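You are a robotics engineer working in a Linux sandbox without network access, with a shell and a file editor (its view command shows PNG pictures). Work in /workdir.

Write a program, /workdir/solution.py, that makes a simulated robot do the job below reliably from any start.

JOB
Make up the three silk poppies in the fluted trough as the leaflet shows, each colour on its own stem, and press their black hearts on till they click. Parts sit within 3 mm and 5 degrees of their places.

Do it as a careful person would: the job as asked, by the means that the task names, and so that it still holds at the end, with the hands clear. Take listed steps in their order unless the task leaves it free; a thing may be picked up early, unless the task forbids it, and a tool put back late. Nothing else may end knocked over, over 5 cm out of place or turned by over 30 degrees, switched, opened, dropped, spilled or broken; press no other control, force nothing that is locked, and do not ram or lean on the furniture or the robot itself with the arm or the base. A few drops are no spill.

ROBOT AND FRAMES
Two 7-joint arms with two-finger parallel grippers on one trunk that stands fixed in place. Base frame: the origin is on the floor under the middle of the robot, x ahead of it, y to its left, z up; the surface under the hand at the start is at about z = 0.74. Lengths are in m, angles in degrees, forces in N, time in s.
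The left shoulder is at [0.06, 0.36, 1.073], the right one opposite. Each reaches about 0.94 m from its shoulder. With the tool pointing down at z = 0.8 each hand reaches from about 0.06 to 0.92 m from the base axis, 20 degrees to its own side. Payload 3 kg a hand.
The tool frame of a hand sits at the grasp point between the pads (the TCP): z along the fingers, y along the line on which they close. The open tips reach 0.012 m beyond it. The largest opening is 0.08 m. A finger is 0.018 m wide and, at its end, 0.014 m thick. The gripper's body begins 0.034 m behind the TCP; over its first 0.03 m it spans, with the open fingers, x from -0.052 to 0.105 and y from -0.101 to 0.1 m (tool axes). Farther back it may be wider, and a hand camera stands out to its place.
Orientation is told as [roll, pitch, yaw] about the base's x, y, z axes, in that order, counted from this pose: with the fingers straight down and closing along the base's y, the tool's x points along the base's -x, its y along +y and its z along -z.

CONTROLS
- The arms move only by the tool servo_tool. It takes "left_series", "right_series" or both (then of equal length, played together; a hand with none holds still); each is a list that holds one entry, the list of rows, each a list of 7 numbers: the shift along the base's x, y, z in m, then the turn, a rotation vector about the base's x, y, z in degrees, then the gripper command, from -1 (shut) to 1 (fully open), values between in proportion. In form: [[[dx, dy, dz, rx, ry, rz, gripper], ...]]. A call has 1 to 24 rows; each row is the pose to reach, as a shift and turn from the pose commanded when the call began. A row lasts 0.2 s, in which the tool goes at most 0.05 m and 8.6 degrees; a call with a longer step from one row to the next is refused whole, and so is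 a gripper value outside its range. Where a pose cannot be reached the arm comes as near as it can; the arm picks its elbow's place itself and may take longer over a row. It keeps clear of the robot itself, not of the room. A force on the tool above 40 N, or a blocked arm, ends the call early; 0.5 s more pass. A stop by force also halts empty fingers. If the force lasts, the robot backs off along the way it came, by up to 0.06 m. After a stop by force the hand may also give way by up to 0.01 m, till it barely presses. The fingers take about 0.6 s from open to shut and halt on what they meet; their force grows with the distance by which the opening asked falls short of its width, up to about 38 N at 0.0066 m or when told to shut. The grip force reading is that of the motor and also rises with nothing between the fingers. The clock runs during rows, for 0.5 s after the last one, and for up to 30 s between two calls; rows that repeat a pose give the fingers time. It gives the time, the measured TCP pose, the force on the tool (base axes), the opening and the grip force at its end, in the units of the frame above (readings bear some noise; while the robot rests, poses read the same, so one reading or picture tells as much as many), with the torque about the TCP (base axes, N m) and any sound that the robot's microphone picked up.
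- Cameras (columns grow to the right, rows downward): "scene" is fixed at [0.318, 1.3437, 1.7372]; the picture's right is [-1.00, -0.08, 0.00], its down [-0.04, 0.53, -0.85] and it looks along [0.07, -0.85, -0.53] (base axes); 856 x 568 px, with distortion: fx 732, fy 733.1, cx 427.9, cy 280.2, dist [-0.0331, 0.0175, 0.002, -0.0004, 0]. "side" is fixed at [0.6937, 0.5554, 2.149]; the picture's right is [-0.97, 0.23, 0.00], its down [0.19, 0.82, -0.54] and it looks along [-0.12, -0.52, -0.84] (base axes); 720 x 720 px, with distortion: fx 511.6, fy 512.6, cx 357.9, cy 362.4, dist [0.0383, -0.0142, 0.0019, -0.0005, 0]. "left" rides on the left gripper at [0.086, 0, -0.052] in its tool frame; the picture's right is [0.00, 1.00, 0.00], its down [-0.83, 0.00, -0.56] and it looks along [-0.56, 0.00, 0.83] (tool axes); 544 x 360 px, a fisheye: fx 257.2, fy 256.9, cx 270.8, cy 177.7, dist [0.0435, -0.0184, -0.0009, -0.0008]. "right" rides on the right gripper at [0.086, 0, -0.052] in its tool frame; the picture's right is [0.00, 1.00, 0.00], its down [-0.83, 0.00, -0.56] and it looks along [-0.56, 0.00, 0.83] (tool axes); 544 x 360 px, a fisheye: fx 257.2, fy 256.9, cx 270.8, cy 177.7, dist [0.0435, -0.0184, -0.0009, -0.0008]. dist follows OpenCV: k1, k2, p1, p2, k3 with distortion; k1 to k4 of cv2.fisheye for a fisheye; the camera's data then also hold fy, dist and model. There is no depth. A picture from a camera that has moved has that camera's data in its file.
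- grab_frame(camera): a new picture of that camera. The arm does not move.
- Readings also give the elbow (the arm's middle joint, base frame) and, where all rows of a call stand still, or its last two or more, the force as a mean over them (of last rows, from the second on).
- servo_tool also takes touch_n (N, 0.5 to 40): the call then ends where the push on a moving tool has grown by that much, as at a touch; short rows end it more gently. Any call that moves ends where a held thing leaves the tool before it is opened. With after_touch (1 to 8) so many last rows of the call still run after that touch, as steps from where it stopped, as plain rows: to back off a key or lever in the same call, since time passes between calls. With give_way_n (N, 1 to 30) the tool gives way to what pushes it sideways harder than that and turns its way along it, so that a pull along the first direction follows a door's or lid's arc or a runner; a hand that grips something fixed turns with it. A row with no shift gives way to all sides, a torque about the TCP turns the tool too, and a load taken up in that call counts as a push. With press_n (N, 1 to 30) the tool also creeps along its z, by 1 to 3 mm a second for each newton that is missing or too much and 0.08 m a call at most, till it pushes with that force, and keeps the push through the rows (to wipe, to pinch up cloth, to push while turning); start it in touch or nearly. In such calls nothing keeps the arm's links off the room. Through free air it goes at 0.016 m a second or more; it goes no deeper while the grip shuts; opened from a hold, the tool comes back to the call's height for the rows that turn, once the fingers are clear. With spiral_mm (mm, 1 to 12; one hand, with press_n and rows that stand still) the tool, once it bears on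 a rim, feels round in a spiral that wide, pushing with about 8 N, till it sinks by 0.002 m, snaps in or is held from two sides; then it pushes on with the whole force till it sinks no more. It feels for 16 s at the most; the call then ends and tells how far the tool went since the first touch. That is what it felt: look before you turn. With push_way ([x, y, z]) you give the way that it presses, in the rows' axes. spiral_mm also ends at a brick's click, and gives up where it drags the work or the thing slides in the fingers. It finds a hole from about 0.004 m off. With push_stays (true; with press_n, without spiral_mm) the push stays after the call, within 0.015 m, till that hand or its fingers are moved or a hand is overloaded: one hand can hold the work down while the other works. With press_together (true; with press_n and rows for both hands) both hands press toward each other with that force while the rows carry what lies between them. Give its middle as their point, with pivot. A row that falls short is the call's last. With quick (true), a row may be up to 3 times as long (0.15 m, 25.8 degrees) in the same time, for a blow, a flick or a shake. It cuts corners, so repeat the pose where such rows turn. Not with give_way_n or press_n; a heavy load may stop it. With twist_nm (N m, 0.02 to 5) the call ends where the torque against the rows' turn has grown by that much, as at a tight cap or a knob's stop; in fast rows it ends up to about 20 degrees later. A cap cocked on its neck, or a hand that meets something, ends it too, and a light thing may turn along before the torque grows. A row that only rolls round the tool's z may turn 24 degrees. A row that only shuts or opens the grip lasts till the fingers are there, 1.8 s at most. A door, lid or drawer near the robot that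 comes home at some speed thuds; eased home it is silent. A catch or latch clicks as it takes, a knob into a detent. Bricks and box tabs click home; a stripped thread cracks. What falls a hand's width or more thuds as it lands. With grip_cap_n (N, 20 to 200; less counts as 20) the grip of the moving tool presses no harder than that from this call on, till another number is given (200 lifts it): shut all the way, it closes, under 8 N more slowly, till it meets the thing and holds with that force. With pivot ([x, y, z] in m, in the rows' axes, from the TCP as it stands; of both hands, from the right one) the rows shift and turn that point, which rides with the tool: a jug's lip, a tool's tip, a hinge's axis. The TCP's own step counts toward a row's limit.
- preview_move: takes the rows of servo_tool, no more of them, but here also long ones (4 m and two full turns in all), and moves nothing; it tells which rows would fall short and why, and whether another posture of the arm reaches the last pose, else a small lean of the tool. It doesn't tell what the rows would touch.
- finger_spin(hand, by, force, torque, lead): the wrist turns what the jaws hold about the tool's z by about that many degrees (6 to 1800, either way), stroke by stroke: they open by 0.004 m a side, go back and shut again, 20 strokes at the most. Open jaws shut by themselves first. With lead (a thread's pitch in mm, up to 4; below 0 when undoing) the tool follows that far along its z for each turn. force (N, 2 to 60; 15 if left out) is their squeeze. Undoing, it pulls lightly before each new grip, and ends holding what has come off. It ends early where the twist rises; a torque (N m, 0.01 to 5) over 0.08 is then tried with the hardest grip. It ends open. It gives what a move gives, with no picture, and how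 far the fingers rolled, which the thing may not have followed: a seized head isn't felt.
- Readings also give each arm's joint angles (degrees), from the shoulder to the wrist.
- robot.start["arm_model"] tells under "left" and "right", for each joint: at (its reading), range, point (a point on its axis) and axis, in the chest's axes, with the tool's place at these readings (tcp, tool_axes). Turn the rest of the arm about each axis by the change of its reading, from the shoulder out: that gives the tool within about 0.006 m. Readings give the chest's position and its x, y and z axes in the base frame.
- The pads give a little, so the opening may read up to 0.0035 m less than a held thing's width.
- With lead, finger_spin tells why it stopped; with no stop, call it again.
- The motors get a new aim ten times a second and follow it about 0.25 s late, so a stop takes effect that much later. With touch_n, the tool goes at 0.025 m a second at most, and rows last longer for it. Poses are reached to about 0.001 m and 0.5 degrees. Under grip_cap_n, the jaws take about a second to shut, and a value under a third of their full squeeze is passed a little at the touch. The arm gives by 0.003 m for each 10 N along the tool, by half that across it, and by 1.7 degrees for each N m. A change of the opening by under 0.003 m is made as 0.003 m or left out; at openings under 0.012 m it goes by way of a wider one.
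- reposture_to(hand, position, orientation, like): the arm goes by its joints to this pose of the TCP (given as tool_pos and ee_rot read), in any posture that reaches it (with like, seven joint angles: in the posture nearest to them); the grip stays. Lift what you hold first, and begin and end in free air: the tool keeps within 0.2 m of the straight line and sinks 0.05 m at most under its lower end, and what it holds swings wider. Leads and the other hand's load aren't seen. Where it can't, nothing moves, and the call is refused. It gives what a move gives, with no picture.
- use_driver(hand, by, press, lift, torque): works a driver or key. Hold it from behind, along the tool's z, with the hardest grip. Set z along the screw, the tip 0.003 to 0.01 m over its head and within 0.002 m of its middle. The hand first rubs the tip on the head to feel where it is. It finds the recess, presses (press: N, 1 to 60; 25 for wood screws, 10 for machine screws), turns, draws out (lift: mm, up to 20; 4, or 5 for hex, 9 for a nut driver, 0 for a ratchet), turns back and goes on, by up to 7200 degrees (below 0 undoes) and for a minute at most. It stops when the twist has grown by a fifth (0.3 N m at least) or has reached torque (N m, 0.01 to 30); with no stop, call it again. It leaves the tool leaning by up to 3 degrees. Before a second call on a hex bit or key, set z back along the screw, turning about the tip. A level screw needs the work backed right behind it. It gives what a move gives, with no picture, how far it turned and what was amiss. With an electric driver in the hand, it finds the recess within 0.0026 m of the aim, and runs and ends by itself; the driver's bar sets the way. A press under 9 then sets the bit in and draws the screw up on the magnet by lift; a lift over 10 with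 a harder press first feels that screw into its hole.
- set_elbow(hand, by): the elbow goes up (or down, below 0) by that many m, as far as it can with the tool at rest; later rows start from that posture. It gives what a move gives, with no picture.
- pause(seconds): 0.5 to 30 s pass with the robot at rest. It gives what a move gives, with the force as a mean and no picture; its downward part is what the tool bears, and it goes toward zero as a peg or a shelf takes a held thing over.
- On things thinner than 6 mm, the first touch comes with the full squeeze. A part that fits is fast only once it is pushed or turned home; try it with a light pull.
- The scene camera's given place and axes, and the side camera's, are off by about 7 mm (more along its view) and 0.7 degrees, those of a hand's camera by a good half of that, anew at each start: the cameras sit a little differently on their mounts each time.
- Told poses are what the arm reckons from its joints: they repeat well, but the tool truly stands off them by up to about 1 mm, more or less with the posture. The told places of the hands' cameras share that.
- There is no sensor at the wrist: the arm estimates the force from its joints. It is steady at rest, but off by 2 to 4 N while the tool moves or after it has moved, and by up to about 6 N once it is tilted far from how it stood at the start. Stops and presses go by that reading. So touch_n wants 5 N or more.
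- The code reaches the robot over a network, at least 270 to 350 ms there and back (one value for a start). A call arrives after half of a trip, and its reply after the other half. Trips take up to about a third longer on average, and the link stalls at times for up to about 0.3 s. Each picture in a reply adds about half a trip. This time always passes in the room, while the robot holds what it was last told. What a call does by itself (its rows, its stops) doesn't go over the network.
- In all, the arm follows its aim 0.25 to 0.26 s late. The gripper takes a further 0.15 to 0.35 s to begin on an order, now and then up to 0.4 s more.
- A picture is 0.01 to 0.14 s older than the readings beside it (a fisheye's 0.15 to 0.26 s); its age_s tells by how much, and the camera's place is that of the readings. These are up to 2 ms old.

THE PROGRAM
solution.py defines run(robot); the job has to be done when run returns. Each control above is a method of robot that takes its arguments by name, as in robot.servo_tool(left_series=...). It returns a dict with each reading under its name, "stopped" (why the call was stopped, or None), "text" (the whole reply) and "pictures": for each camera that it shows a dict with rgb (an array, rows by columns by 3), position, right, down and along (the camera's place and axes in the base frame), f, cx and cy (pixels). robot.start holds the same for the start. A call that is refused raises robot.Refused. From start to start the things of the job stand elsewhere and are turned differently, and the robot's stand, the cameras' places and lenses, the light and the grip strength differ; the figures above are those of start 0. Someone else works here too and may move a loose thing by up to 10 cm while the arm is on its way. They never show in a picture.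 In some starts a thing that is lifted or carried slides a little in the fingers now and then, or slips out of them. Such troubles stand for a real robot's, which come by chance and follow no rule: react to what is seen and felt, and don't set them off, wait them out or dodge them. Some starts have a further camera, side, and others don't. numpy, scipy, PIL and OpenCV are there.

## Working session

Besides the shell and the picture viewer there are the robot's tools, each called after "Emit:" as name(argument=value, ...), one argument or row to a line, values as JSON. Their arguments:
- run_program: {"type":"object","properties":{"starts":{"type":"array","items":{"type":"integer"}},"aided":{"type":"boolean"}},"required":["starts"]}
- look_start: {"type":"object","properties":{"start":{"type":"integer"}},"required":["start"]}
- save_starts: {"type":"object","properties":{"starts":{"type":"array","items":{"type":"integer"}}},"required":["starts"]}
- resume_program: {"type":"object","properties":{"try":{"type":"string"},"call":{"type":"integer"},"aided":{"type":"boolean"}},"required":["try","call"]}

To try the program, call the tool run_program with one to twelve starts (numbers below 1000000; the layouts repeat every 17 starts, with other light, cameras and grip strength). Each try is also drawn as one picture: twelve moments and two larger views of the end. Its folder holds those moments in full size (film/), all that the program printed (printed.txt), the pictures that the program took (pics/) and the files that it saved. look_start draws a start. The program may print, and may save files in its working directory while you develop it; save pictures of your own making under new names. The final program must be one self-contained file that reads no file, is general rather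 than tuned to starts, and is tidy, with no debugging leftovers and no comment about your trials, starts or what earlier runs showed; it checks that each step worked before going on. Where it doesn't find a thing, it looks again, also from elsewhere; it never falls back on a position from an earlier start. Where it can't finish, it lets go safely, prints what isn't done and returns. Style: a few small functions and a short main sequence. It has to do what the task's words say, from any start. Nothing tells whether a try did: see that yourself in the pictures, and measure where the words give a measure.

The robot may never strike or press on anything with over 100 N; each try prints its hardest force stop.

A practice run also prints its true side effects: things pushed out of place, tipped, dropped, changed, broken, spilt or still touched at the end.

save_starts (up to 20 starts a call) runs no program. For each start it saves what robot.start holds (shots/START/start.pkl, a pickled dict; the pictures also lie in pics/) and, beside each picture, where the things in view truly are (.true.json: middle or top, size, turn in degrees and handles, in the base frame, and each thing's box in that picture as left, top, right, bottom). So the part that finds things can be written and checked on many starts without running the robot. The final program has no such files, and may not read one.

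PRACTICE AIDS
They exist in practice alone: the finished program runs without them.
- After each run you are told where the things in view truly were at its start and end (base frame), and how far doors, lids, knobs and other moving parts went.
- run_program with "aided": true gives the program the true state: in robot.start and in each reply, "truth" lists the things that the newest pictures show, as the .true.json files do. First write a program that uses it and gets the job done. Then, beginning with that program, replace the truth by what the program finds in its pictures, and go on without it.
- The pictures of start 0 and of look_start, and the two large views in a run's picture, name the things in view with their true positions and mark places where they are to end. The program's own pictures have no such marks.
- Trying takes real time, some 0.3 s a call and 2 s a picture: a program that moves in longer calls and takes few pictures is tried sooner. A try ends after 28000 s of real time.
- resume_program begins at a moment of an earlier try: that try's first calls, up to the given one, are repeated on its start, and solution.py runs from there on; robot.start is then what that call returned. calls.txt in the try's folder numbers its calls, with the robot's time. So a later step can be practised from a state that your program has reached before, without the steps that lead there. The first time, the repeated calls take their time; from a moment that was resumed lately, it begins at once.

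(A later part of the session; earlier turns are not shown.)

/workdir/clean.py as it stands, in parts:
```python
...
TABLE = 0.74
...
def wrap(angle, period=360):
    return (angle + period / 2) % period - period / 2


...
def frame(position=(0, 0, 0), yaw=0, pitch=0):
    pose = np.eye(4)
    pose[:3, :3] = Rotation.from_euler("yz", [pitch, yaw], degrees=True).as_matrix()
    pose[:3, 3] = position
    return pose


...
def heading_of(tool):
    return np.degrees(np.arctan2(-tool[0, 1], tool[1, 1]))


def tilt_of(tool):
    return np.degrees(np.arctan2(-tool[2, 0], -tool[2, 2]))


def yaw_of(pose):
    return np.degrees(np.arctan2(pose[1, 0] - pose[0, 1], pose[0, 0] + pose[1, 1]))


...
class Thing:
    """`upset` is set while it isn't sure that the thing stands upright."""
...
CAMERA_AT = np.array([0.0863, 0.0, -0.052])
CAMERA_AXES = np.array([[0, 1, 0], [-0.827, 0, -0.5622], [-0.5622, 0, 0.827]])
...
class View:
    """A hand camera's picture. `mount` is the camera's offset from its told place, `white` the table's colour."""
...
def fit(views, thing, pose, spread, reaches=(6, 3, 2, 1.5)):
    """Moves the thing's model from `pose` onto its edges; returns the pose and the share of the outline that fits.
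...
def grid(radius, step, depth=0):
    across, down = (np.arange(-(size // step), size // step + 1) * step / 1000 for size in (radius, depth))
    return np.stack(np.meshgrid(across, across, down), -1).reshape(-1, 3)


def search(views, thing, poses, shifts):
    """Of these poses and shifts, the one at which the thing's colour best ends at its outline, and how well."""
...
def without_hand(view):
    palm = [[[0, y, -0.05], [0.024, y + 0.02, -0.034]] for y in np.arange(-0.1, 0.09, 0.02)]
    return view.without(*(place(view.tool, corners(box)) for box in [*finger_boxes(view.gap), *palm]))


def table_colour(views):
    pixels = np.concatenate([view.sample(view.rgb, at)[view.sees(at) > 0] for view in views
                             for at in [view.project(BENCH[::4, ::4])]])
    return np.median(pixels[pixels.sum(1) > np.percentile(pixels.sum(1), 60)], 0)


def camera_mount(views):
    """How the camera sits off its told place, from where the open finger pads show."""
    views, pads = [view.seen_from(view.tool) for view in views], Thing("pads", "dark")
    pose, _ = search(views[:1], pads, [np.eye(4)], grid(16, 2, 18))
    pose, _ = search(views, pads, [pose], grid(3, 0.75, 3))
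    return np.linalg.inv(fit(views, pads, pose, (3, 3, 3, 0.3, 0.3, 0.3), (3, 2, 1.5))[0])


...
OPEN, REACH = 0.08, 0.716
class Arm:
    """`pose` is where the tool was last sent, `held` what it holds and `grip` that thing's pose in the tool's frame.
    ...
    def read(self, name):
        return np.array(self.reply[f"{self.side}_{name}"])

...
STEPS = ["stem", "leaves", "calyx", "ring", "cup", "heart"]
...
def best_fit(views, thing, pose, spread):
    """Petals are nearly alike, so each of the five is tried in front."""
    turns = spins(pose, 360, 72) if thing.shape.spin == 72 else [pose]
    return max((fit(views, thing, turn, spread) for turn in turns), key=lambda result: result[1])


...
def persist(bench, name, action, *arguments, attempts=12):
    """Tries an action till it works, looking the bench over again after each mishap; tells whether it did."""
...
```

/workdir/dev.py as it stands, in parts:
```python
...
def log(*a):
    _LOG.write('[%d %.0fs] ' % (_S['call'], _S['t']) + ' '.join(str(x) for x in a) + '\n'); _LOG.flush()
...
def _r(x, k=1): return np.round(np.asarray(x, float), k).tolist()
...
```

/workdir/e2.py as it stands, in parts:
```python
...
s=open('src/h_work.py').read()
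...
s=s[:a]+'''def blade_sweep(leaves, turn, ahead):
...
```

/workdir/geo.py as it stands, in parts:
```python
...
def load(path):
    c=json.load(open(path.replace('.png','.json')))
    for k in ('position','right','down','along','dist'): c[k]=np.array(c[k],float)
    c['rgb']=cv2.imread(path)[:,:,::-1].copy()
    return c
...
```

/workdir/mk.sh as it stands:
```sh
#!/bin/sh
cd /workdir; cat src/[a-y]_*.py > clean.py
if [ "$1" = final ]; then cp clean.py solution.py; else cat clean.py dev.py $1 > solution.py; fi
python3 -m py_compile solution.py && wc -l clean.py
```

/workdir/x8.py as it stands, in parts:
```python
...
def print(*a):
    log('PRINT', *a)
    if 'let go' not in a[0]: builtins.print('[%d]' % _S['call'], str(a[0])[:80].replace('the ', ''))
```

```bash
cd /workdir && cat > tcp.py <<'EOF'
import sys,glob,json,numpy as np
exec(open('clean.py').read())
def pics(run):
    return sorted([(int(p.split('/')[-1].split('_')[0]),p) for p in glob.glob(f'runs/{run}/pics/*.json') if 'left' in p or 'right' in p])
def tool_of(p):
    d=json.load(open(p)); told=np.array([d['right'],d['down'],d['along']],float); T=np.eye(4)
    T[:3,:3]=Rotation.from_matrix(told.T@CAMERA_AXES).as_matrix(); T[:3,3]=d['position']-T[:3,:3]@CAMERA_AT; return T
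if __name__=='__main__':
    run,a,b=sys.argv[1],int(sys.argv[2]),int(sys.argv[3])
    for n,p in pics(run):
        if a<=n<=b:
            T=tool_of(p); print(n,p.split('_')[-1][:-5],np.round(T[:3,3],3).tolist(),'h%.0f t%.0f'%(heading_of(T),tilt_of(T)))
EOF
python3 tcp.py 053_start417 640 720; echo; python3 tcp.py 053_start418 330 410
```

```text
641 left [0.696, -0.065, 1.015] h-30 t15
643 left [0.712, -0.034, 0.989] h-31 t15
649 left [0.637, 0.038, 1.064] h-12 t15
651 left [0.613, -0.067, 1.065] h-12 t15
653 left [0.654, 0.123, 0.952] h-12 t15
655 left [0.632, 0.014, 0.952] h-12 t15
658 left [0.646, 0.202, 0.866] h-14 t15
660 left [0.628, 0.244, 0.803] h-14 t15
662 left [0.61, 0.176, 0.801] h-14 t15
666 left [0.618, 0.211, 0.767] h-15 t15
672 left [0.57, 0.08, 1.021] h-0 t12
674 left [0.57, 0.24, 1.02] h0 t12
676 left [0.57, 0.4, 1.02] h0 t12
678 left [0.818, 0.33, 1.05] h-70 t-10
680 left [0.786, 0.18, 1.05] h-70 t-10
683 right [0.57, -0.08, 1.019] h-0 t12
685 right [0.57, -0.24, 1.02] h-0 t12
687 right [0.569, -0.4, 1.02] h-0 t12
689 right [0.819, -0.33, 1.05] h70 t-10
691 right [0.785, -0.181, 1.05] h70 t-10
695 left [0.57, 0.04, 1.02] h0 t12
697 left [0.57, 0.201, 1.02] h0 t12
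699 left [0.569, 0.36, 1.02] h-0 t12
701 left [0.814, 0.291, 1.05] h-70 t-10
703 left [0.772, 0.147, 1.05] h-70 t-10
706 right [0.57, -0.04, 1.019] h0 t12
708 right [0.57, -0.199, 1.02] h-0 t12
710 right [0.57, -0.36, 1.021] h-0 t12
712 right [0.813, -0.293, 1.051] h70 t-10
714 right [0.772, -0.147, 1.05] h70 t-10
717 left [0.57, 0.119, 1.02] h-0 t12
719 left [0.57, 0.28, 1.02] h0 t12

333 right [0.556, -0.257, 0.947] h-10 t15
335 right [0.576, -0.149, 0.948] h-11 t15
340 left [0.776, 0.258, 0.856] h-7 t15
343 left [0.751, 0.297, 0.791] h-7 t15
345 left [0.742, 0.228, 0.79] h-7 t15
349 left [0.748, 0.262, 0.756] h-8 t15
355 left [0.57, 0.08, 1.02] h-0 t12
357 left [0.57, 0.24, 1.02] h0 t12
360 left [0.571, 0.4, 1.019] h-0 t12
362 left [0.819, 0.33, 1.05] h-70 t-10
364 left [0.785, 0.179, 1.051] h-70 t-10
367 right [0.57, -0.08, 1.02] h0 t12
369 right [0.57, -0.24, 1.02] h0 t12
371 right [0.57, -0.4, 1.02] h0 t12
373 right [0.818, -0.331, 1.05] h70 t-10
375 right [0.785, -0.18, 1.049] h70 t-10
379 left [0.75, 0.142, 0.847] h20 t-15
381 left [0.683, 0.154, 0.806] h20 t-15
384 left [0.707, 0.088, 0.805] h20 t-15
388 right [0.717, 0.136, 0.855] h31 t15
390 right [0.673, 0.15, 0.79] h31 t15
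392 right [0.71, 0.091, 0.79] h31 t15
397 right [0.691, 0.12, 0.755] h31 t15
400 right [0.684, -0.212, 1.04] h15 t15
402 right [0.646, -0.186, 0.974] h15 t15
404 right [0.665, -0.253, 0.975] h15 t15
406 right [0.655, -0.221, 0.947] h15 t16
```

```bash
cd /workdir && sed -n 600,640p runs/053_start417/calls.txt; echo; sed -n 305,345p runs/053_start418/calls.txt; ls runs/053_start417/pics | sort -n | sed -n 1,400p | grep png | tr '\n' ' ' | tail -c 600; ls runs/053_start417/film runs/053_start418/film
```

```text
600 1125.7 s grab_frame
601 1142.7 s servo_tool
602 1143.0 s grab_frame
603 1144.7 s servo_tool
604 1145.0 s grab_frame
605 1146.7 s servo_tool
606 1147.0 s grab_frame
607 1148.6 s servo_tool
608 1150.2 s servo_tool
609 1151.9 s servo_tool
610 1152.2 s grab_frame
611 1153.9 s servo_tool
612 1156.0 s servo_tool
613 1157.5 s servo_tool
614 1159.1 s servo_tool
615 1160.8 s servo_tool
616 1161.1 s grab_frame
617 1163.2 s servo_tool
618 1163.5 s grab_frame
619 1165.6 s servo_tool
620 1166.0 s grab_frame
621 1169.2 s servo_tool
622 1169.5 s grab_frame
623 1171.6 s servo_tool
624 1172.0 s grab_frame
625 1175.3 s servo_tool
626 1178.5 s servo_tool
627 1178.9 s grab_frame
628 1181.0 s servo_tool
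629 1181.4 s grab_frame
630 1183.5 s servo_tool
631 1183.8 s grab_frame
632 1187.9 s servo_tool
633 1188.2 s grab_frame
634 1190.4 s servo_tool
635 1190.8 s grab_frame
636 1202.3 s servo_tool
637 1205.8 s servo_tool
638 1206.1 s grab_frame
639 1208.3 s servo_tool
640 1208.7 s grab_frame

305 604.1 s servo_tool
306 604.5 s grab_frame
307 606.3 s servo_tool
308 608.5 s servo_tool
309 610.2 s servo_tool
310 611.9 s servo_tool
311 614.1 s servo_tool
312 614.5 s grab_frame
313 616.5 s servo_tool
314 616.9 s grab_frame
315 618.9 s servo_tool
316 619.3 s grab_frame
317 622.6 s servo_tool
318 623.0 s grab_frame
319 625.0 s servo_tool
320 625.3 s grab_frame
321 628.7 s servo_tool
322 632.0 s servo_tool
323 632.3 s grab_frame
324 634.4 s servo_tool
325 634.6 s grab_frame
326 636.7 s servo_tool
327 637.0 s grab_frame
328 641.0 s servo_tool
329 641.2 s grab_frame
330 643.4 s servo_tool
331 643.8 s grab_frame
332 663.3 s servo_tool
333 667.9 s servo_tool
334 668.2 s grab_frame
335 669.8 s servo_tool
336 670.1 s grab_frame
337 671.7 s set_elbow
338 673.1 s servo_tool
339 673.4 s grab_frame
340 686.6 s servo_tool
341 692.5 s servo_tool
342 693.8 s servo_tool
343 694.2 s grab_frame
344 695.9 s servo_tool
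345 696.3 s grab_frame
18_right.png 520_right.png 522_right.png 524_right.png 528_right.png 531_right.png 533_right.png 535_right.png 537_right.png 545_right.png 547_right.png 549_right.png 551_right.png 553_right.png 555_right.png 557_right.png 561_right.png 565_right.png 567_right.png 569_right.png 571_right.png 581_right.png 583_right.png 585_right.png 587_right.png 591_left.png 593_left.png 595_left.png 599_left.png 602_left.png 604_left.png 606_left.png 608_left.png 615_right.png 617_right.png 619_right.png 621_right.png 625_left.png 628_left.png 630_left.png 634_left.png 637_left.png 639_left.png 641_left.png runs/053_start417/film:
00_0s.png
01_68s.png
02_116s.png
03_162s.png
04_274s.png
05_428s.png
06_652s.png
07_861s.png
08_1081s.png
09_1270s.png
10_1567s.png
11_1862s.png

runs/053_start418/film:
00_0s.png
01_68s.png
02_101s.png
03_163s.png
04_234s.png
05_390s.png
06_552s.png
07_817s.png
08_960s.png
09_1184s.png
10_1386s.png
11_1674s.png
```

```bash
cd /workdir && python3 tcp.py 053_start420 150 290; cat mont.py | head -30
```

```text
150 left [0.689, -0.131, 0.978] h-86 t20
153 left [0.725, -0.128, 0.952] h-86 t20
180 right [0.62, -0.14, 0.947] h-24 t15
182 right [0.665, -0.04, 0.948] h-25 t15
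186 left [0.769, 0.159, 0.86] h-42 t15
188 left [0.77, 0.202, 0.795] h-43 t15
190 left [0.724, 0.152, 0.795] h-42 t15
195 left [0.748, 0.178, 0.76] h-42 t15
198 left [0.743, -0.066, 1.072] h-80 t15
200 left [0.776, -0.035, 1.008] h-80 t15
202 left [0.728, -0.056, 1.007] h-80 t15
204 left [0.76, -0.051, 0.982] h-79 t15
212 left [0.7, 0.039, 0.959] h-25 t15
214 left [0.654, -0.062, 0.96] h-24 t15
217 left [0.814, 0.099, 0.85] h-87 t-0
219 left [0.824, 0.153, 0.795] h-87 t-0
221 left [0.781, 0.142, 0.795] h-87 t0
225 left [0.816, 0.145, 0.759] h-88 t-0
229 left [0.719, 0.32, 0.794] h-4 t-0
234 left [0.748, 0.326, 0.861] h12 t15
237 left [0.713, 0.354, 0.795] h12 t15
239 left [0.727, 0.286, 0.795] h12 t15
243 left [0.72, 0.318, 0.76] h12 t15
246 left [0.787, 0.003, 1.012] h-85 t15
248 left [0.808, 0.038, 0.948] h-85 t15
250 left [0.76, 0.023, 0.947] h-85 t15
253 left [0.795, 0.027, 0.924] h-84 t15
277 left [0.736, 0.116, 0.936] h-25 t15
279 left [0.691, 0.015, 0.936] h-24 t15
281 left [0.737, 0.116, 0.897] h-24 t15
284 left [0.69, 0.016, 0.896] h-24 t15
286 left [0.736, 0.115, 0.976] h-25 t15
288 left [0.69, 0.017, 0.977] h-25 t15
import sys, cv2, numpy as np
# usage: mont.py out cols scale files...
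out=sys.argv[1]; cols=int(sys.argv[2]); sc=float(sys.argv[3]); fs=sys.argv[4:]
ims=[]
for f in fs:
    crop=None
    if '@' in f:
        f,c=f.split('@'); crop=list(map(int,c.split(',')))
    im=cv2.imread(f)
    if crop: im=im[crop[1]:crop[3],crop[0]:crop[2]]
    im=cv2.resize(im,None,fx=sc,fy=sc,interpolation=cv2.INTER_CUBIC if sc>1 else cv2.INTER_AREA)
    cv2.putText(im,f[-28:],(3,12),cv2.FONT_HERSHEY_SIMPLEX,0.4,(0,255,255),1)
    ims.append(im)
h=max(i.shape[0] for i in ims); w=max(i.shape[1] for i in ims)
rows=(len(ims)+cols-1)//cols
M=np.zeros((rows*h,cols*w,3),np.uint8)
for k,i in enumerate(ims):
    M[k//cols*h:k//cols*h+i.shape[0],k%cols*w:k%cols*w+i.shape[1]]=i
cv2.imwrite(out,M)
```

```bash
cd /workdir && P=runs/053_start420/pics; python3 mont.py v/o.png 3 1.0 $P/246_left.png $P/248_left.png $P/253_left.png $P/277_left.png $P/281_left.png $P/284_left.png; grep -n "" runs/053_start420/calls.txt | sed -n 225,270p | cut -d: -f2 | tr '\n' ';'
```

```text
225 418.7 s servo_tool;226 420.2 s servo_tool;227 422.4 s servo_tool;228 423.6 s servo_tool;229 424.7 s servo_tool;230 426.1 s servo_tool;231 428.2 s servo_tool;232 429.5 s servo_tool;233 430.6 s servo_tool;234 432.4 s servo_tool;235 434.4 s servo_tool;236 436.3 s servo_tool;237 438.1 s servo_tool;238 440.8 s servo_tool;239 441.2 s grab_frame;240 443.2 s servo_tool;241 443.5 s grab_frame;242 445.8 s servo_tool;243 446.2 s grab_frame;244 448.1 s servo_tool;245 448.5 s grab_frame;246 451.3 s servo_tool;247 451.7 s grab_frame;248 454.3 s servo_tool;249 454.6 s grab_frame;250 456.6 s servo_tool;251 459.1 s servo_tool;252 459.4 s grab_frame;253 461.5 s servo_tool;254 461.9 s grab_frame;255 464.0 s servo_tool;256 464.4 s grab_frame;257 467.7 s servo_tool;258 468.0 s grab_frame;259 470.1 s servo_tool;260 470.4 s grab_frame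;261 473.9 s servo_tool;262 477.2 s servo_tool;263 477.6 s grab_frame;264 480.3 s servo_tool;265 480.8 s grab_frame;266 482.8 s servo_tool;267 483.2 s grab_frame;268 487.2 s servo_tool;269 487.7 s grab_frame;270 489.9 s servo_tool;
```

View /workdir/v/o.png

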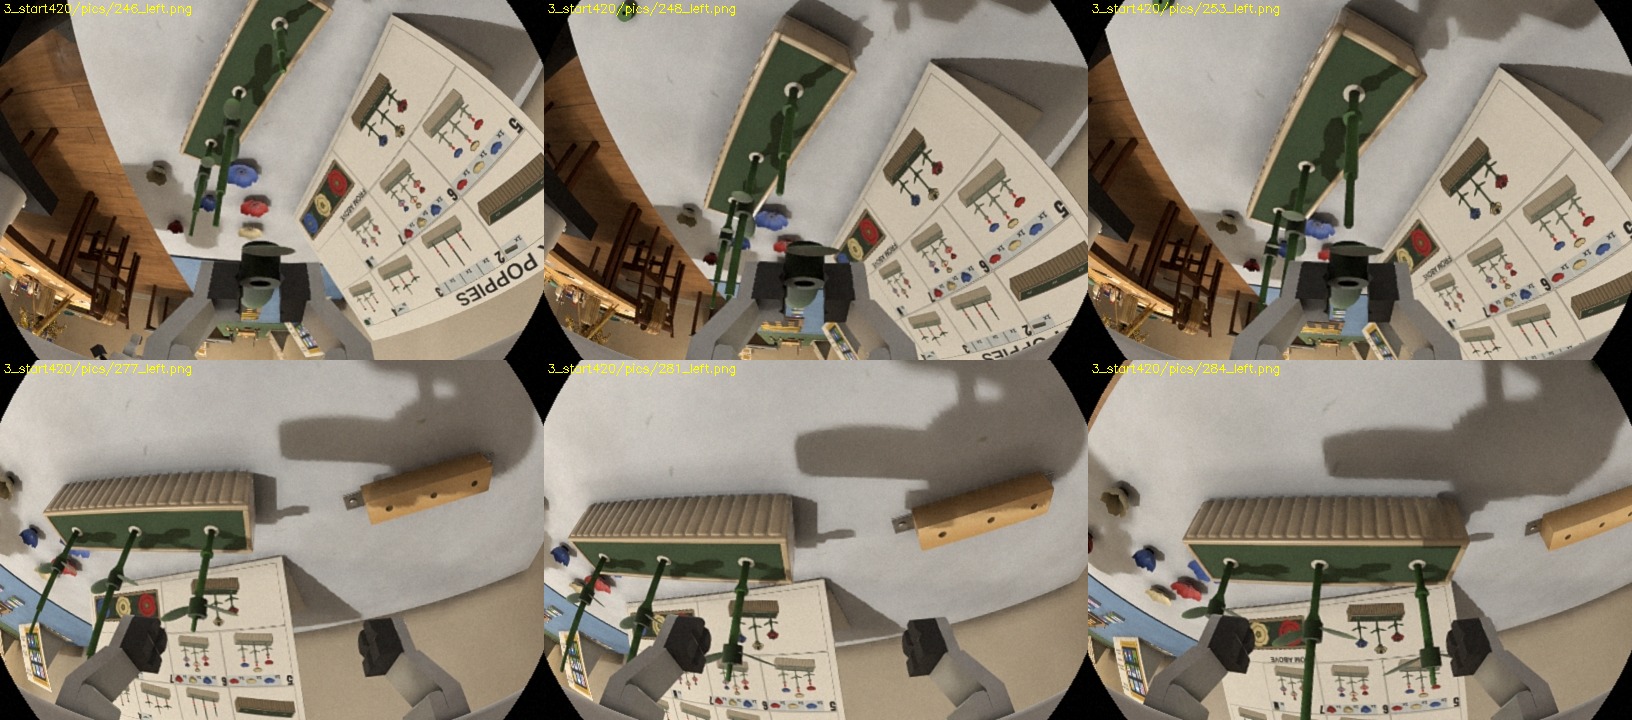

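```bash
cd /workdir && cat > x9.py <<'EOF'
def assemble(bench):
    for step, flower in itertools.product(STEPS[:2], bench.flowers):
        if not persist(bench, f"{step} {flower.colour}", mount, flower, step, attempts=1): break
_go = Arm.go
def _g(s, *a, **k):
    _go(s, *a, **k)
    if 'peck' in [c.name for c in traceback.extract_stack(limit=4)]: log('     go', _r(1000 * s.pose[:3, 3]), _r(1000 * s.read('tool_pos')), 'F', s.read('ft_force').tolist(), 'gap %.1f' % (1000 * s.read('finger_gap')), s.reply['stopped'])
Arm.go = _g
EOF
./mk.sh x9.py
```

```text
1672 clean.py
```

Emit:
run_program(
  starts=[420],
  aided=true,
)

```text
start 420: the program ran to its end; ended at 434 s after 241 calls; force stops 0; side effects: none; picture: runs/054_start420/film.png
truly, at the start (base frame, m): fluted trough middle [0.759, -0.05, 0.767], turned -114.0 degrees; short stem middle [0.86, 0.198, 0.812], turned -90.0 degrees; leaf pair middle [0.815, 0.145, 0.748], turned -63.0 degrees; flower calyx middle [0.626, 0.092, 0.744], turned -37.0 degrees; wide petal ring middle [0.785, -0.328, 0.748], turned -75.0 degrees; small petal cup middle [0.606, -0.428, 0.751], turned -41.0 degrees; long stem middle [0.86, 0.299, 0.842], turned -90.0 degrees; leaf pair middle [0.747, 0.178, 0.748], turned -54.0 degrees; flower calyx middle [0.676, 0.233, 0.744], turned -50.0 degrees; wide petal ring middle [0.78, -0.43, 0.748], turned -12.0 degrees; small petal cup middle [0.61, -0.242, 0.751], turned -12.0 degrees; medium stem middle [0.86, 0.247, 0.827], turned -90.0 degrees; leaf pair middle [0.662, 0.385, 0.748], turned 33.0 degrees; flower calyx middle [0.619, 0.32, 0.744], turned 7.0 degrees; wide petal ring middle [0.76, -0.232, 0.748], turned -6.0 degrees; small petal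 cup middle [0.696, -0.317, 0.751], turned -22.0 degrees
truly, at the end (base frame, m): fluted trough middle [0.759, -0.05, 0.767], turned -114.0 degrees; short stem middle [0.794, 0.028, 0.826], turned -138.0 degrees; leaf pair middle [0.794, 0.028, 0.83], turned -92.0 degrees; flower calyx middle [0.626, 0.092, 0.744], turned -37.0 degrees; wide petal ring middle [0.785, -0.328, 0.748], turned -75.0 degrees; small petal cup middle [0.606, -0.428, 0.751], turned -41.0 degrees; long stem middle [0.759, -0.05, 0.856], turned -118.0 degrees; leaf pair middle [0.759, -0.05, 0.854], turned -95.0 degrees; flower calyx middle [0.676, 0.233, 0.744], turned -50.0 degrees; wide petal ring middle [0.78, -0.43, 0.748], turned -12.0 degrees; small petal cup middle [0.61, -0.242, 0.751], turned -12.0 degrees; medium stem middle [0.723, -0.127, 0.841], turned -170.0 degrees; leaf pair middle [0.724, -0.127, 0.842], turned -91.0 degrees; wide petal ring middle [0.76, -0.232, 0.748], turned -6.0 degrees; small petal cup middle [0.696, -0.317, 0.751], turned -22.0 degrees; flower heart middle [0.597, 0.159, 0.75], turned -78.0 degrees
JUDGE b:-2?? c:-6?? r:-3??
calls 241 sim 433.1 real 424 me lo sh le le(-0.4,0.6) _ le(-0.4,-0.6)
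```

```bash
cd /workdir && tail -48 runs/054_start420/log.txt | cut -c1-190
```

```text
[168 304s]      go [759.6, -51.0, 978.3] [758.5, -50.8, 977.0] F [2.0, -0.6, 2.4] gap 13.6 None
[169 305s]      go [758.7, -50.2, 978.3] [758.1, -49.5, 977.9] F [1.4, 0.4, 2.9] gap 13.6 None
[170 307s]      go [758.7, -50.2, 969.8] [757.9, -49.8, 969.5] F [2.7, 0.9, 1.6] gap 13.6 None
[170 307s]    lag -0.3 F [2.7, 0.9, 1.6]
[171 309s]      go [758.7, -50.2, 942.8] [758.6, -50.2, 946.9] F [2.6, 0.0, 6.2] gap 13.6 None
[172 310s]      go [758.7, -50.2, 978.3] [758.5, -49.9, 977.4] F [1.7, 2.1, 1.2] gap 13.6 None
[173 311s]      go [759.9, -49.8, 978.3] [759.0, -49.3, 978.4] F [1.4, 2.8, 1.9] gap 13.6 None
[174 313s]      go [759.9, -49.8, 969.8] [759.4, -49.3, 969.7] F [1.5, 0.6, 1.6] gap 13.6 None
[174 313s]    lag -0.1 F [1.5, 0.6, 1.6]
[175 315s]      go [759.9, -49.8, 942.8] [758.9, -49.6, 942.3] F [1.8, 2.1, 1.8] gap 13.6 None
[175 315s]   PECK green leaves (-0.4, 0.6)
[177 318s]   SEAT? green leaves
[181 323s]   SEAT green leaves dz 0.9 share 0.83 yaw err -5.1
[181 323s] PICK green leaves left [816.1, 144.5, 739.7] y117.2 l0.0 h-87 t0 room 11 score 10.6
[187 340s]   locate green leaves 3 [816.1, 144.6, 741.4] y116.6 l0.0 d [-0.0, 0.1, 1.7] share 0.79
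[191 346s]   grip green leaves 1 [-0.3, 0.6, -18.2] rot[0.0, 0.0, -163.9] d [0.0, 0.6, 0.5] share 0.58 gap 13.9 sag 0.8
[192 348s]  DROP [720.0, 320.0, 740.0] y-168.0 l0.0 h-4 t0 room 22
[194 353s]   grip green leaves 1 [-0.5, 0.2, -18.0] rot[-0.0, 0.6, -165.0] d [-0.0, -0.4, 0.3] share 0.73 gap 13.9 sag 2.0
[197 360s] PICK green leaves left [720.0, 320.0, 740.5] y-168.0 l0.0 h16 t15 room 23 score 28.7
[203 374s]   locate green leaves 3 [720.9, 319.7, 741.6] y-168.2 l0.0 d [0.9, -0.3, 1.1] share 0.78
[207 380s]   grip green leaves 1 [-0.7, -0.7, -18.0] rot[-0.1, 0.1, 177.1] d [-0.0, -0.7, -0.2] share 0.48 gap 14.3 sag 2.0
[208 382s]  DROP [795.0, 27.2, 862.5] y90.6 l0.0 h-87 t15 room 18
[214 391s]   grip green leaves 3 [-0.7, -0.6, -18.4] rot[0.1, -0.1, 173.9] d [-0.0, 0.1, -0.4] share 0.44 gap 14.3 sag 1.4
[214 391s]   locate deep green tip for leaves 3 [794.9, 28.2, 894.7] y0.0 l0.0 d [-0.1, 1.0, 0.7] share 0.72
[216 394s]   grip green leaves 4 [-0.8, -0.6, -18.4] rot[0.3, 0.4, 173.7] d [-0.0, 0.1, 0.0] share 0.49 gap 14.3 sag 1.4
[216 394s]   locate deep green tip for leaves 4 [794.8, 28.3, 895.1] y0.0 l0.0 d [-0.2, 1.1, 1.1] share 0.75
[217 396s]      go [795.5, 27.7, 917.8] [795.1, 27.6, 917.4] F [1.9, 1.6, 1.4] gap 14.3 None
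[218 397s]      go [795.5, 27.7, 909.3] [795.2, 27.4, 909.1] F [2.5, 0.8, 1.6] gap 14.3 None
[218 397s]    lag -0.2 F [2.5, 0.8, 1.6]
[219 400s]      go [795.5, 27.7, 882.3] [796.2, 27.1, 886.0] F [2.4, 2.6, 8.3] gap 14.3 None
[220 401s]      go [795.5, 27.7, 917.8] [795.2, 27.7, 916.9] F [0.7, 2.3, -0.1] gap 14.3 None
[221 402s]      go [795.4, 28.5, 917.8] [795.1, 27.7, 917.1] F [1.1, 3.0, 0.5] gap 14.3 None
[222 403s]      go [795.4, 28.5, 909.3] [795.2, 28.6, 908.9] F [0.5, 1.9, 2.3] gap 14.3 None
[222 403s]    lag -0.4 F [0.5, 1.9, 2.3]
[223 405s]      go [795.4, 28.5, 882.3] [795.3, 27.3, 885.8] F [1.1, 1.5, 8.3] gap 14.3 None
[224 407s]      go [795.4, 28.5, 917.8] [795.5, 28.1, 917.4] F [2.2, 2.9, 0.4] gap 14.3 None
[225 408s]      go [795.6, 27.0, 917.8] [795.1, 26.5, 917.4] F [2.4, 1.9, 0.8] gap 14.3 None
[226 409s]      go [795.6, 27.0, 909.3] [794.9, 26.9, 908.7] F [1.1, 1.8, 1.5] gap 14.3 None
[226 409s]    lag -0.6 F [1.1, 1.8, 1.5]
[227 411s]      go [795.6, 27.0, 882.3] [796.2, 26.5, 885.8] F [2.9, 1.0, 7.7] gap 14.3 None
[228 412s]      go [795.6, 27.0, 917.8] [795.7, 26.9, 917.2] F [1.8, 0.5, 2.2] gap 14.3 None
[229 414s]      go [794.8, 28.0, 917.8] [794.7, 28.0, 916.9] F [2.2, 0.6, 1.5] gap 14.3 None
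[230 415s]      go [794.8, 28.0, 909.3] [794.4, 27.6, 909.0] F [3.2, 1.7, 1.5] gap 14.3 None
[230 415s]    lag -0.3 F [3.2, 1.7, 1.5]
[231 417s]      go [794.8, 28.0, 882.3] [794.6, 27.6, 882.2] F [1.6, 1.4, 4.0] gap 14.3 None
[231 417s]   PECK green leaves (-0.4, -0.6)
[233 421s]   SEAT? green leaves
[237 426s]   SEAT green leaves dz -0.1 share 0.82 yaw err -2.6
```

```bash
cd /workdir && cat > solution.py <<'EOF'
def run(robot):
    s = robot.start
    print([s.get(k) for k in ("left_tool_pos", "left_ft_force", "left_finger_gap", "stopped")])
EOF
sed -n 213,238p runs/053_start420/calls.txt | tr '\n' ';'
```

```text
213 401.5 s servo_tool;214 401.9 s grab_frame;215 404.3 s servo_tool;216 404.7 s grab_frame;217 406.6 s servo_tool;218 408.1 s servo_tool;219 410.2 s servo_tool;220 411.5 s servo_tool;221 412.6 s servo_tool;222 414.1 s servo_tool;223 416.2 s servo_tool;224 417.5 s servo_tool;225 418.7 s servo_tool;226 420.2 s servo_tool;227 422.4 s servo_tool;228 423.6 s servo_tool;229 424.7 s servo_tool;230 426.1 s servo_tool;231 428.2 s servo_tool;232 429.5 s servo_tool;233 430.6 s servo_tool;234 432.4 s servo_tool;235 434.4 s servo_tool;236 436.3 s servo_tool;237 438.1 s servo_tool;238 440.8 s servo_tool;
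```

Emit:
resume_program(
  try="053_start420",
  call=235,
)

```text
start 420: the program ran to its end; ended at 435 s after 0 calls; force stops 0; side effects: poppy leaves0 is still touched; picture: runs/055_start420/film.png
truly, at the start (base frame, m): fluted trough middle [0.759, -0.05, 0.767], turned -114.0 degrees; short stem middle [0.86, 0.198, 0.812], turned -90.0 degrees; leaf pair middle [0.815, 0.145, 0.748], turned -63.0 degrees; flower calyx middle [0.626, 0.092, 0.744], turned -37.0 degrees; wide petal ring middle [0.785, -0.328, 0.748], turned -75.0 degrees; small petal cup middle [0.606, -0.428, 0.751], turned -41.0 degrees; long stem middle [0.86, 0.299, 0.842], turned -90.0 degrees; leaf pair middle [0.747, 0.178, 0.748], turned -54.0 degrees; flower calyx middle [0.676, 0.233, 0.744], turned -50.0 degrees; wide petal ring middle [0.78, -0.43, 0.748], turned -12.0 degrees; small petal cup middle [0.61, -0.242, 0.751], turned -12.0 degrees; medium stem middle [0.86, 0.247, 0.827], turned -90.0 degrees; leaf pair middle [0.662, 0.385, 0.748], turned 33.0 degrees; flower calyx middle [0.619, 0.32, 0.744], turned 7.0 degrees; wide petal ring middle [0.76, -0.232, 0.748], turned -6.0 degrees; small petal cup middle [0.696, -0.317, 0.751], turned -22.0 degrees
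truly, at the end (base frame, m): fluted trough middle [0.759, -0.05, 0.767], turned -114.0 degrees; short stem middle [0.795, 0.028, 0.826], turned -139.0 degrees; leaf pair middle [0.796, 0.028, 0.875], turned -97.0 degrees; flower calyx middle [0.626, 0.092, 0.744], turned -37.0 degrees; wide petal ring middle [0.785, -0.328, 0.748], turned -75.0 degrees; small petal cup middle [0.606, -0.428, 0.751], turned -41.0 degrees; long stem middle [0.759, -0.05, 0.856], turned -118.0 degrees; leaf pair middle [0.759, -0.05, 0.854], turned -92.0 degrees; flower calyx middle [0.676, 0.233, 0.744], turned -50.0 degrees; wide petal ring middle [0.78, -0.43, 0.748], turned -12.0 degrees; small petal cup middle [0.61, -0.242, 0.751], turned -12.0 degrees; medium stem middle [0.724, -0.127, 0.841], turned -178.0 degrees; leaf pair middle [0.724, -0.128, 0.842], turned -107.0 degrees; flower calyx middle [0.619, 0.32, 0.744], turned 7.0 degrees; wide petal ring middle [0.76, -0.232, 0.748], turned -6.0 degrees; small petal cup middle [0.696, -0.317, 0.751], turned -22.0 degrees
[[0.7963, 0.0279, 0.8862], [1.6, 0.0, 6.0], 0.0139, None]
```

Emit:
resume_program(
  try="053_start420",
  call=219,
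)

```text
start 420: the program ran to its end; ended at 410 s after 0 calls; force stops 0; side effects: poppy leaves0 is still touched; picture: runs/056_start420/film.png
truly, at the start (base frame, m): fluted trough middle [0.759, -0.05, 0.767], turned -114.0 degrees; short stem middle [0.86, 0.198, 0.812], turned -90.0 degrees; leaf pair middle [0.815, 0.145, 0.748], turned -63.0 degrees; flower calyx middle [0.626, 0.092, 0.744], turned -37.0 degrees; wide petal ring middle [0.785, -0.328, 0.748], turned -75.0 degrees; small petal cup middle [0.606, -0.428, 0.751], turned -41.0 degrees; long stem middle [0.86, 0.299, 0.842], turned -90.0 degrees; leaf pair middle [0.747, 0.178, 0.748], turned -54.0 degrees; flower calyx middle [0.676, 0.233, 0.744], turned -50.0 degrees; wide petal ring middle [0.78, -0.43, 0.748], turned -12.0 degrees; small petal cup middle [0.61, -0.242, 0.751], turned -12.0 degrees; medium stem middle [0.86, 0.247, 0.827], turned -90.0 degrees; leaf pair middle [0.662, 0.385, 0.748], turned 33.0 degrees; flower calyx middle [0.619, 0.32, 0.744], turned 7.0 degrees; wide petal ring middle [0.76, -0.232, 0.748], turned -6.0 degrees; small petal cup middle [0.696, -0.317, 0.751], turned -22.0 degrees
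truly, at the end (base frame, m): fluted trough middle [0.759, -0.05, 0.767], turned -114.0 degrees; short stem middle [0.794, 0.028, 0.826], turned -138.0 degrees; leaf pair middle [0.795, 0.028, 0.875], turned -92.0 degrees; flower calyx middle [0.626, 0.092, 0.744], turned -37.0 degrees; wide petal ring middle [0.785, -0.328, 0.748], turned -75.0 degrees; small petal cup middle [0.606, -0.428, 0.751], turned -41.0 degrees; long stem middle [0.759, -0.05, 0.856], turned -118.0 degrees; leaf pair middle [0.759, -0.05, 0.854], turned -92.0 degrees; flower calyx middle [0.676, 0.233, 0.744], turned -50.0 degrees; wide petal ring middle [0.78, -0.43, 0.748], turned -12.0 degrees; small petal cup middle [0.61, -0.242, 0.751], turned -12.0 degrees; medium stem middle [0.724, -0.127, 0.841], turned -178.0 degrees; leaf pair middle [0.724, -0.128, 0.842], turned -107.0 degrees; flower calyx middle [0.619, 0.32, 0.744], turned 7.0 degrees; wide petal ring middle [0.76, -0.232, 0.748], turned -6.0 degrees; small petal cup middle [0.696, -0.317, 0.751], turned -22.0 degrees
[[0.7956, 0.0276, 0.8866], [2.1, -0.8, 9.3], 0.0143, None]
```

```bash
cd /workdir && python3 tcp.py 053_start421 690 1130 | awk '{ if ($5+0 < 0.95) print }' | cut -c1-60 | paste - - | head -70
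```

```text
691 right [0.73, -0.358, 0.798] h55 t10	693 right [0.787, -0.399, 0.797] h55 t10
697 right [0.761, -0.378, 0.764] h55 t10	721 right [0.653, -0.216, 0.881] h0 t30
723 right [0.641, -0.181, 0.811] h-0 t30	725 right [0.641, -0.25, 0.811] h0 t30
728 right [0.658, -0.215, 0.871] h-3 t35	731 right [0.654, -0.179, 0.798] h-3 t35
733 right [0.65, -0.249, 0.799] h-3 t35	754 right [0.655, -0.216, 0.869] h-1 t35
757 right [0.651, -0.182, 0.799] h-1 t35	761 right [0.649, -0.251, 0.798] h-1 t35
781 right [0.519, -0.263, 0.891] h-160 t-40	784 right [0.598, -0.272, 0.878] h-160 t-40
787 right [0.574, -0.207, 0.878] h-160 t-40	792 right [0.659, -0.214, 0.87] h-4 t35
794 right [0.656, -0.178, 0.798] h-4 t35	796 right [0.652, -0.248, 0.799] h-4 t35
814 right [0.652, -0.215, 0.881] h0 t30	816 right [0.64, -0.181, 0.81] h0 t30
819 right [0.641, -0.251, 0.811] h0 t30	822 right [0.659, -0.215, 0.868] h-3 t35
824 right [0.655, -0.179, 0.798] h-2 t35	827 right [0.652, -0.25, 0.798] h-2 t35
846 right [0.642, -0.231, 0.916] h60 t30	849 right [0.606, -0.223, 0.846] h60 t30
852 right [0.666, -0.259, 0.846] h60 t30	854 right [0.659, -0.214, 0.869] h-4 t35
857 right [0.655, -0.181, 0.799] h-4 t35	860 right [0.651, -0.25, 0.798] h-4 t35
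880 right [0.518, -0.263, 0.891] h-160 t-40	883 right [0.595, -0.272, 0.878] h-160 t-40
886 right [0.572, -0.206, 0.878] h-160 t-40	907 right [0.521, -0.265, 0.891] h-160 t-40
910 right [0.597, -0.274, 0.877] h-160 t-40	913 right [0.574, -0.208, 0.878] h-160 t-40
933 right [0.521, -0.263, 0.892] h-160 t-40	936 right [0.599, -0.272, 0.879] h-160 t-40
939 right [0.576, -0.206, 0.879] h-160 t-40	960 right [0.52, -0.263, 0.891] h-160 t-39
963 right [0.596, -0.273, 0.879] h-160 t-40	966 right [0.572, -0.207, 0.878] h-160 t-40
970 right [0.659, -0.213, 0.869] h-3 t35	972 right [0.655, -0.179, 0.799] h-3 t35
974 right [0.651, -0.248, 0.8] h-3 t35	994 left [0.727, 0.038, 0.904] h-95 t44
1001 left [0.768, -0.022, 0.904] h-95 t44	1020 right [0.667, -0.211, 0.867] h13 t25
1022 right [0.643, -0.182, 0.799] h13 t25	1024 right [0.657, -0.249, 0.798] h13 t25
1028 right [0.653, -0.215, 0.763] h13 t25	1054 right [0.731, -0.449, 0.865] h36 t20
1056 right [0.692, -0.435, 0.798] h36 t20	1059 right [0.733, -0.491, 0.798] h36 t20
1063 right [0.715, -0.463, 0.764] h36 t20	1072 right [0.761, -0.096, 0.925] h-60 t20
1088 right [0.596, 0.18, 0.867] h44 t15	1090 right [0.55, 0.184, 0.803] h44 t15
1092 right [0.599, 0.134, 0.801] h44 t15	1096 right [0.575, 0.161, 0.767] h44 t15
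1119 right [0.708, 0.137, 0.866] h39 t15	1121 right [0.663, 0.147, 0.801] h39 t15
1123 right [0.707, 0.091, 0.802] h39 t15	1127 right [0.687, 0.121, 0.767] h39 t15
```

```bash
cd /workdir && P=runs/053_start421/pics; python3 mont.py v/o.png 3 1.0 $P/721_right.png $P/723_right.png $P/725_right.png $P/728_right.png $P/731_right.png $P/733_right.png $P/1020_right.png $P/1022_right.png $P/1024_right.png; python3 tcp.py 053_start421 700 760
```

```text
700 right [0.73, -0.177, 1.045] h50 t10
702 right [0.682, -0.181, 0.984] h50 t10
704 right [0.734, -0.227, 0.983] h50 t10
706 right [0.709, -0.203, 0.956] h50 t10
713 right [0.615, -0.251, 0.983] h-5 t15
715 right [0.625, -0.141, 0.982] h-5 t15
717 right [0.623, -0.165, 1.046] h-5 t15
719 right [0.633, -0.056, 1.046] h-5 t15
721 right [0.653, -0.216, 0.881] h0 t30
723 right [0.641, -0.181, 0.811] h-0 t30
725 right [0.641, -0.25, 0.811] h0 t30
728 right [0.658, -0.215, 0.871] h-3 t35
731 right [0.654, -0.179, 0.798] h-3 t35
733 right [0.65, -0.249, 0.799] h-3 t35
738 left [0.57, 0.079, 1.02] h0 t12
740 left [0.57, 0.241, 1.02] h-0 t12
742 left [0.57, 0.4, 1.02] h0 t12
745 right [0.57, -0.08, 1.02] h0 t12
748 right [0.57, -0.24, 1.02] h0 t12
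751 right [0.57, -0.4, 1.02] h-0 t12
754 right [0.655, -0.216, 0.869] h-1 t35
757 right [0.651, -0.182, 0.799] h-1 t35
```

View /workdir/v/o.png

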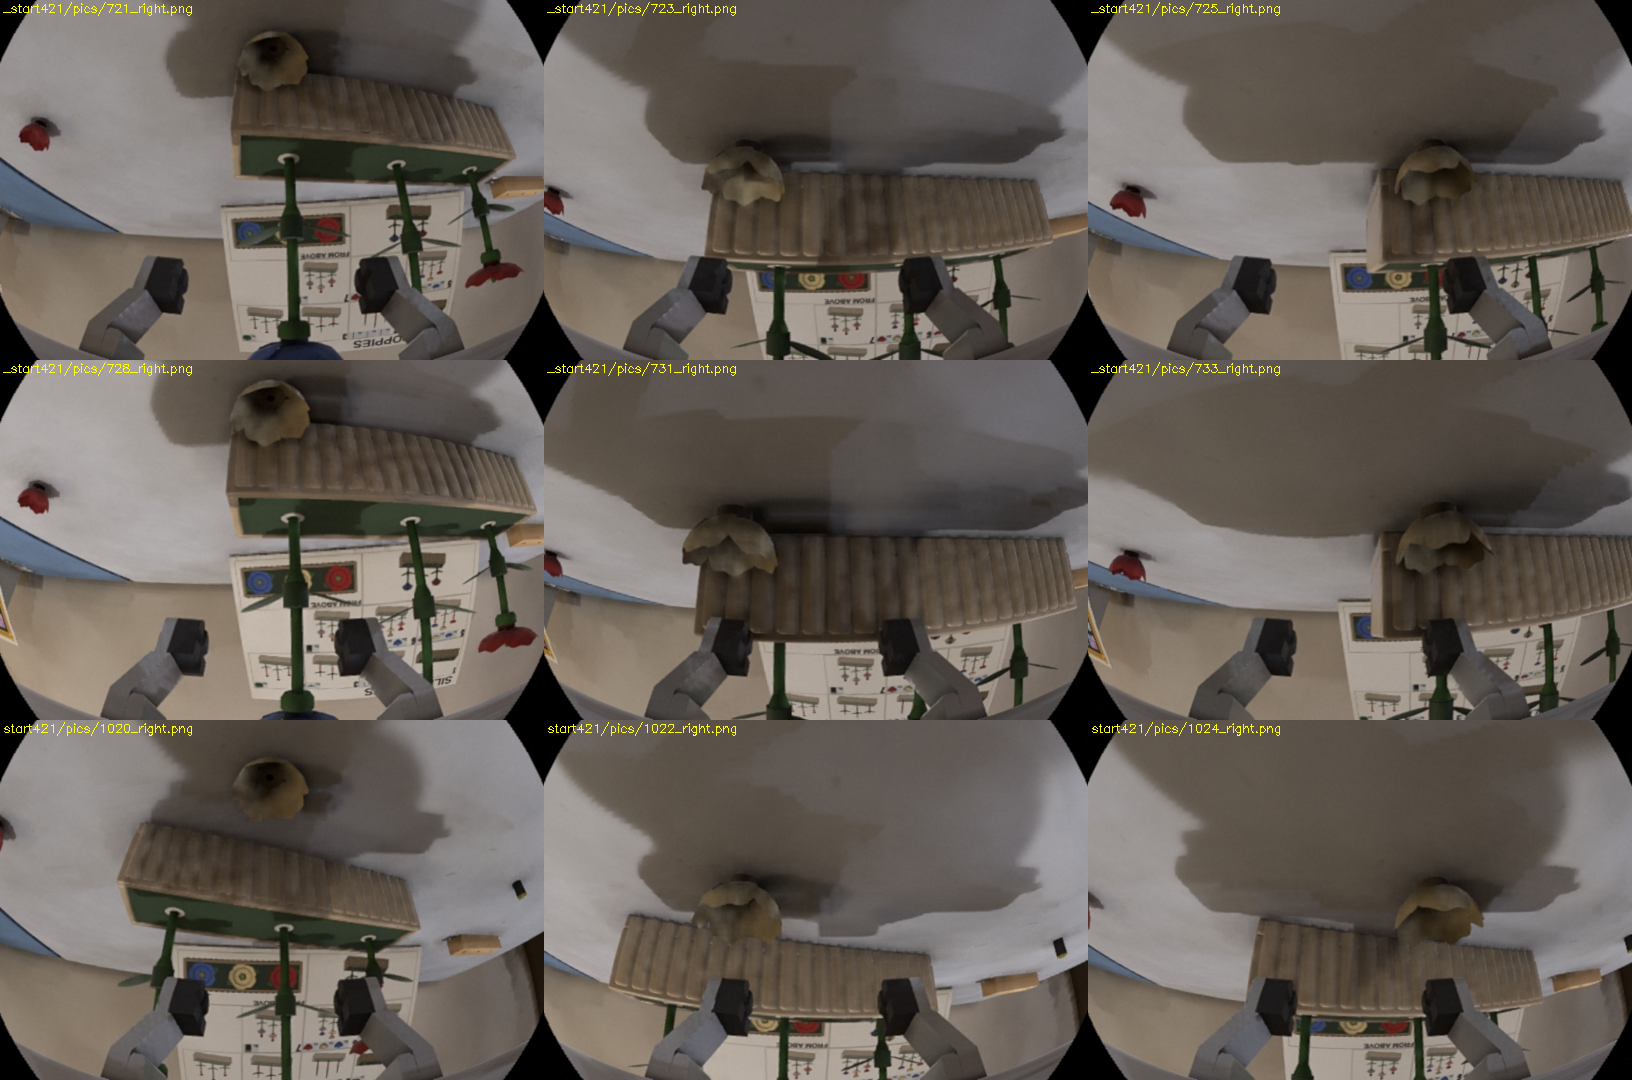

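```bash
cd /workdir && cat > t40.py <<'EOF'
from tcp import *
import sys
def load(p):
    return dict(json.load(open(p)), rgb=cv2.imread(p[:-4]+'png')[:,:,::-1].copy())
def calib(run, side):
    ps=[p for n,p in pics(run) if side in p and n>0][:3]
    views=[without_hand(View(load(p),OPEN,np.eye(4),None)) for p in ps]
    white=table_colour(views); return camera_mount([View(v.picture,OPEN,np.eye(4),white) for v in views]),white
def views_of(run, side, ns, gap, cal):
    return [without_hand(View(load(f'runs/{run}/pics/{n:03d}_{side}.json'),gap,*cal)) for n in ns]
if __name__=='__main__':
    run='053_start421'; cal=calib(run,'right')
    for ns in [(721,723,725),(728,731,733),(754,757,761),(792,794,796),(814,816,819),(846,849,852),(781,784,787),(1020,1022,1024)]:
        V=views_of(run,'right',ns,0.05,cal); t=Thing('cup','cream',frame((0.652,-0.214,TABLE),-21))
        pose,_=search(V,t,[t.pose@frame(yaw=y) for y in (-10,0,10)],grid(13,1.3)); pose,sc=search(V,t,[pose],grid(4,1,3))
        p2,share=best_fit(V,t,pose,(3,3,3,0,0,6))
        p3,share3=best_fit(V,t,t.pose,(3,3,3,0,0,6))
        print(ns,np.round(1000*pose[:3,3],1),'%.2f'%sc,np.round(1000*p2[:3,3],1),'y%.0f'%wrap(yaw_of(p2),72),'%.2f'%share,'| from truth',np.round(1000*p3[:3,3],1),'y%.0f %.2f'%(wrap(yaw_of(p3),72),share3), [round(float(fit([v],t,p3,(.1,.1,.1,0,0,.1))[1]),2) for v in V])
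EOF
OMP_NUM_THREADS=1 python3 t40.py
```

```text
(721, 723, 725) [ 653.3 -214.   740. ] 0.21 [ 652.3 -214.1  740.5] y-23 0.36 | from truth [ 652.2 -214.2  740.4] y-21 0.37 [0.39, 0.36, 0.35]
(728, 731, 733) [ 653.6 -215.3  740. ] 0.20 [ 653.5 -214.7  739.9] y-21 0.33 | from truth [ 653.5 -214.7  739.9] y-20 0.35 [0.27, 0.37, 0.38]
(754, 757, 761) [ 655.3 -214.3  739. ] 0.19 [ 654.2 -214.1  739.5] y-21 0.31 | from truth [ 654.  -214.1  739.5] y-20 0.31 [0.18, 0.38, 0.33]
(792, 794, 796) [ 655.6 -215.3  739. ] 0.21 [ 653.4 -214.9  739.6] y-28 0.31 | from truth [ 653.3 -214.9  739.8] y-20 0.32 [0.24, 0.41, 0.38]
(814, 816, 819) [ 652.  -215.3  740. ] 0.20 [ 653.5 -214.7  739.3] y-30 0.35 | from truth [ 653.5 -214.7  739.4] y-21 0.37 [0.43, 0.39, 0.3]
(846, 849, 852) [ 652.3 -216.3  741. ] 0.49 [ 653.  -214.9  739.8] y-21 0.64 | from truth [ 653.  -214.9  739.7] y-21 0.65 [0.64, 0.56, 0.75]
(781, 784, 787) [ 654.6 -213.   737. ] 0.73 [ 653.8 -213.7  738.8] y-20 0.77 | from truth [ 653.8 -213.7  739. ] y-20 0.78 [0.67, 0.82, 0.83]
(1020, 1022, 1024) [ 653.3 -214.3  739. ] 0.46 [ 653.2 -214.5  739.6] y-21 0.64 | from truth [ 653.2 -214.6  739.6] y-21 0.64 [0.64, 0.55, 0.7]
```

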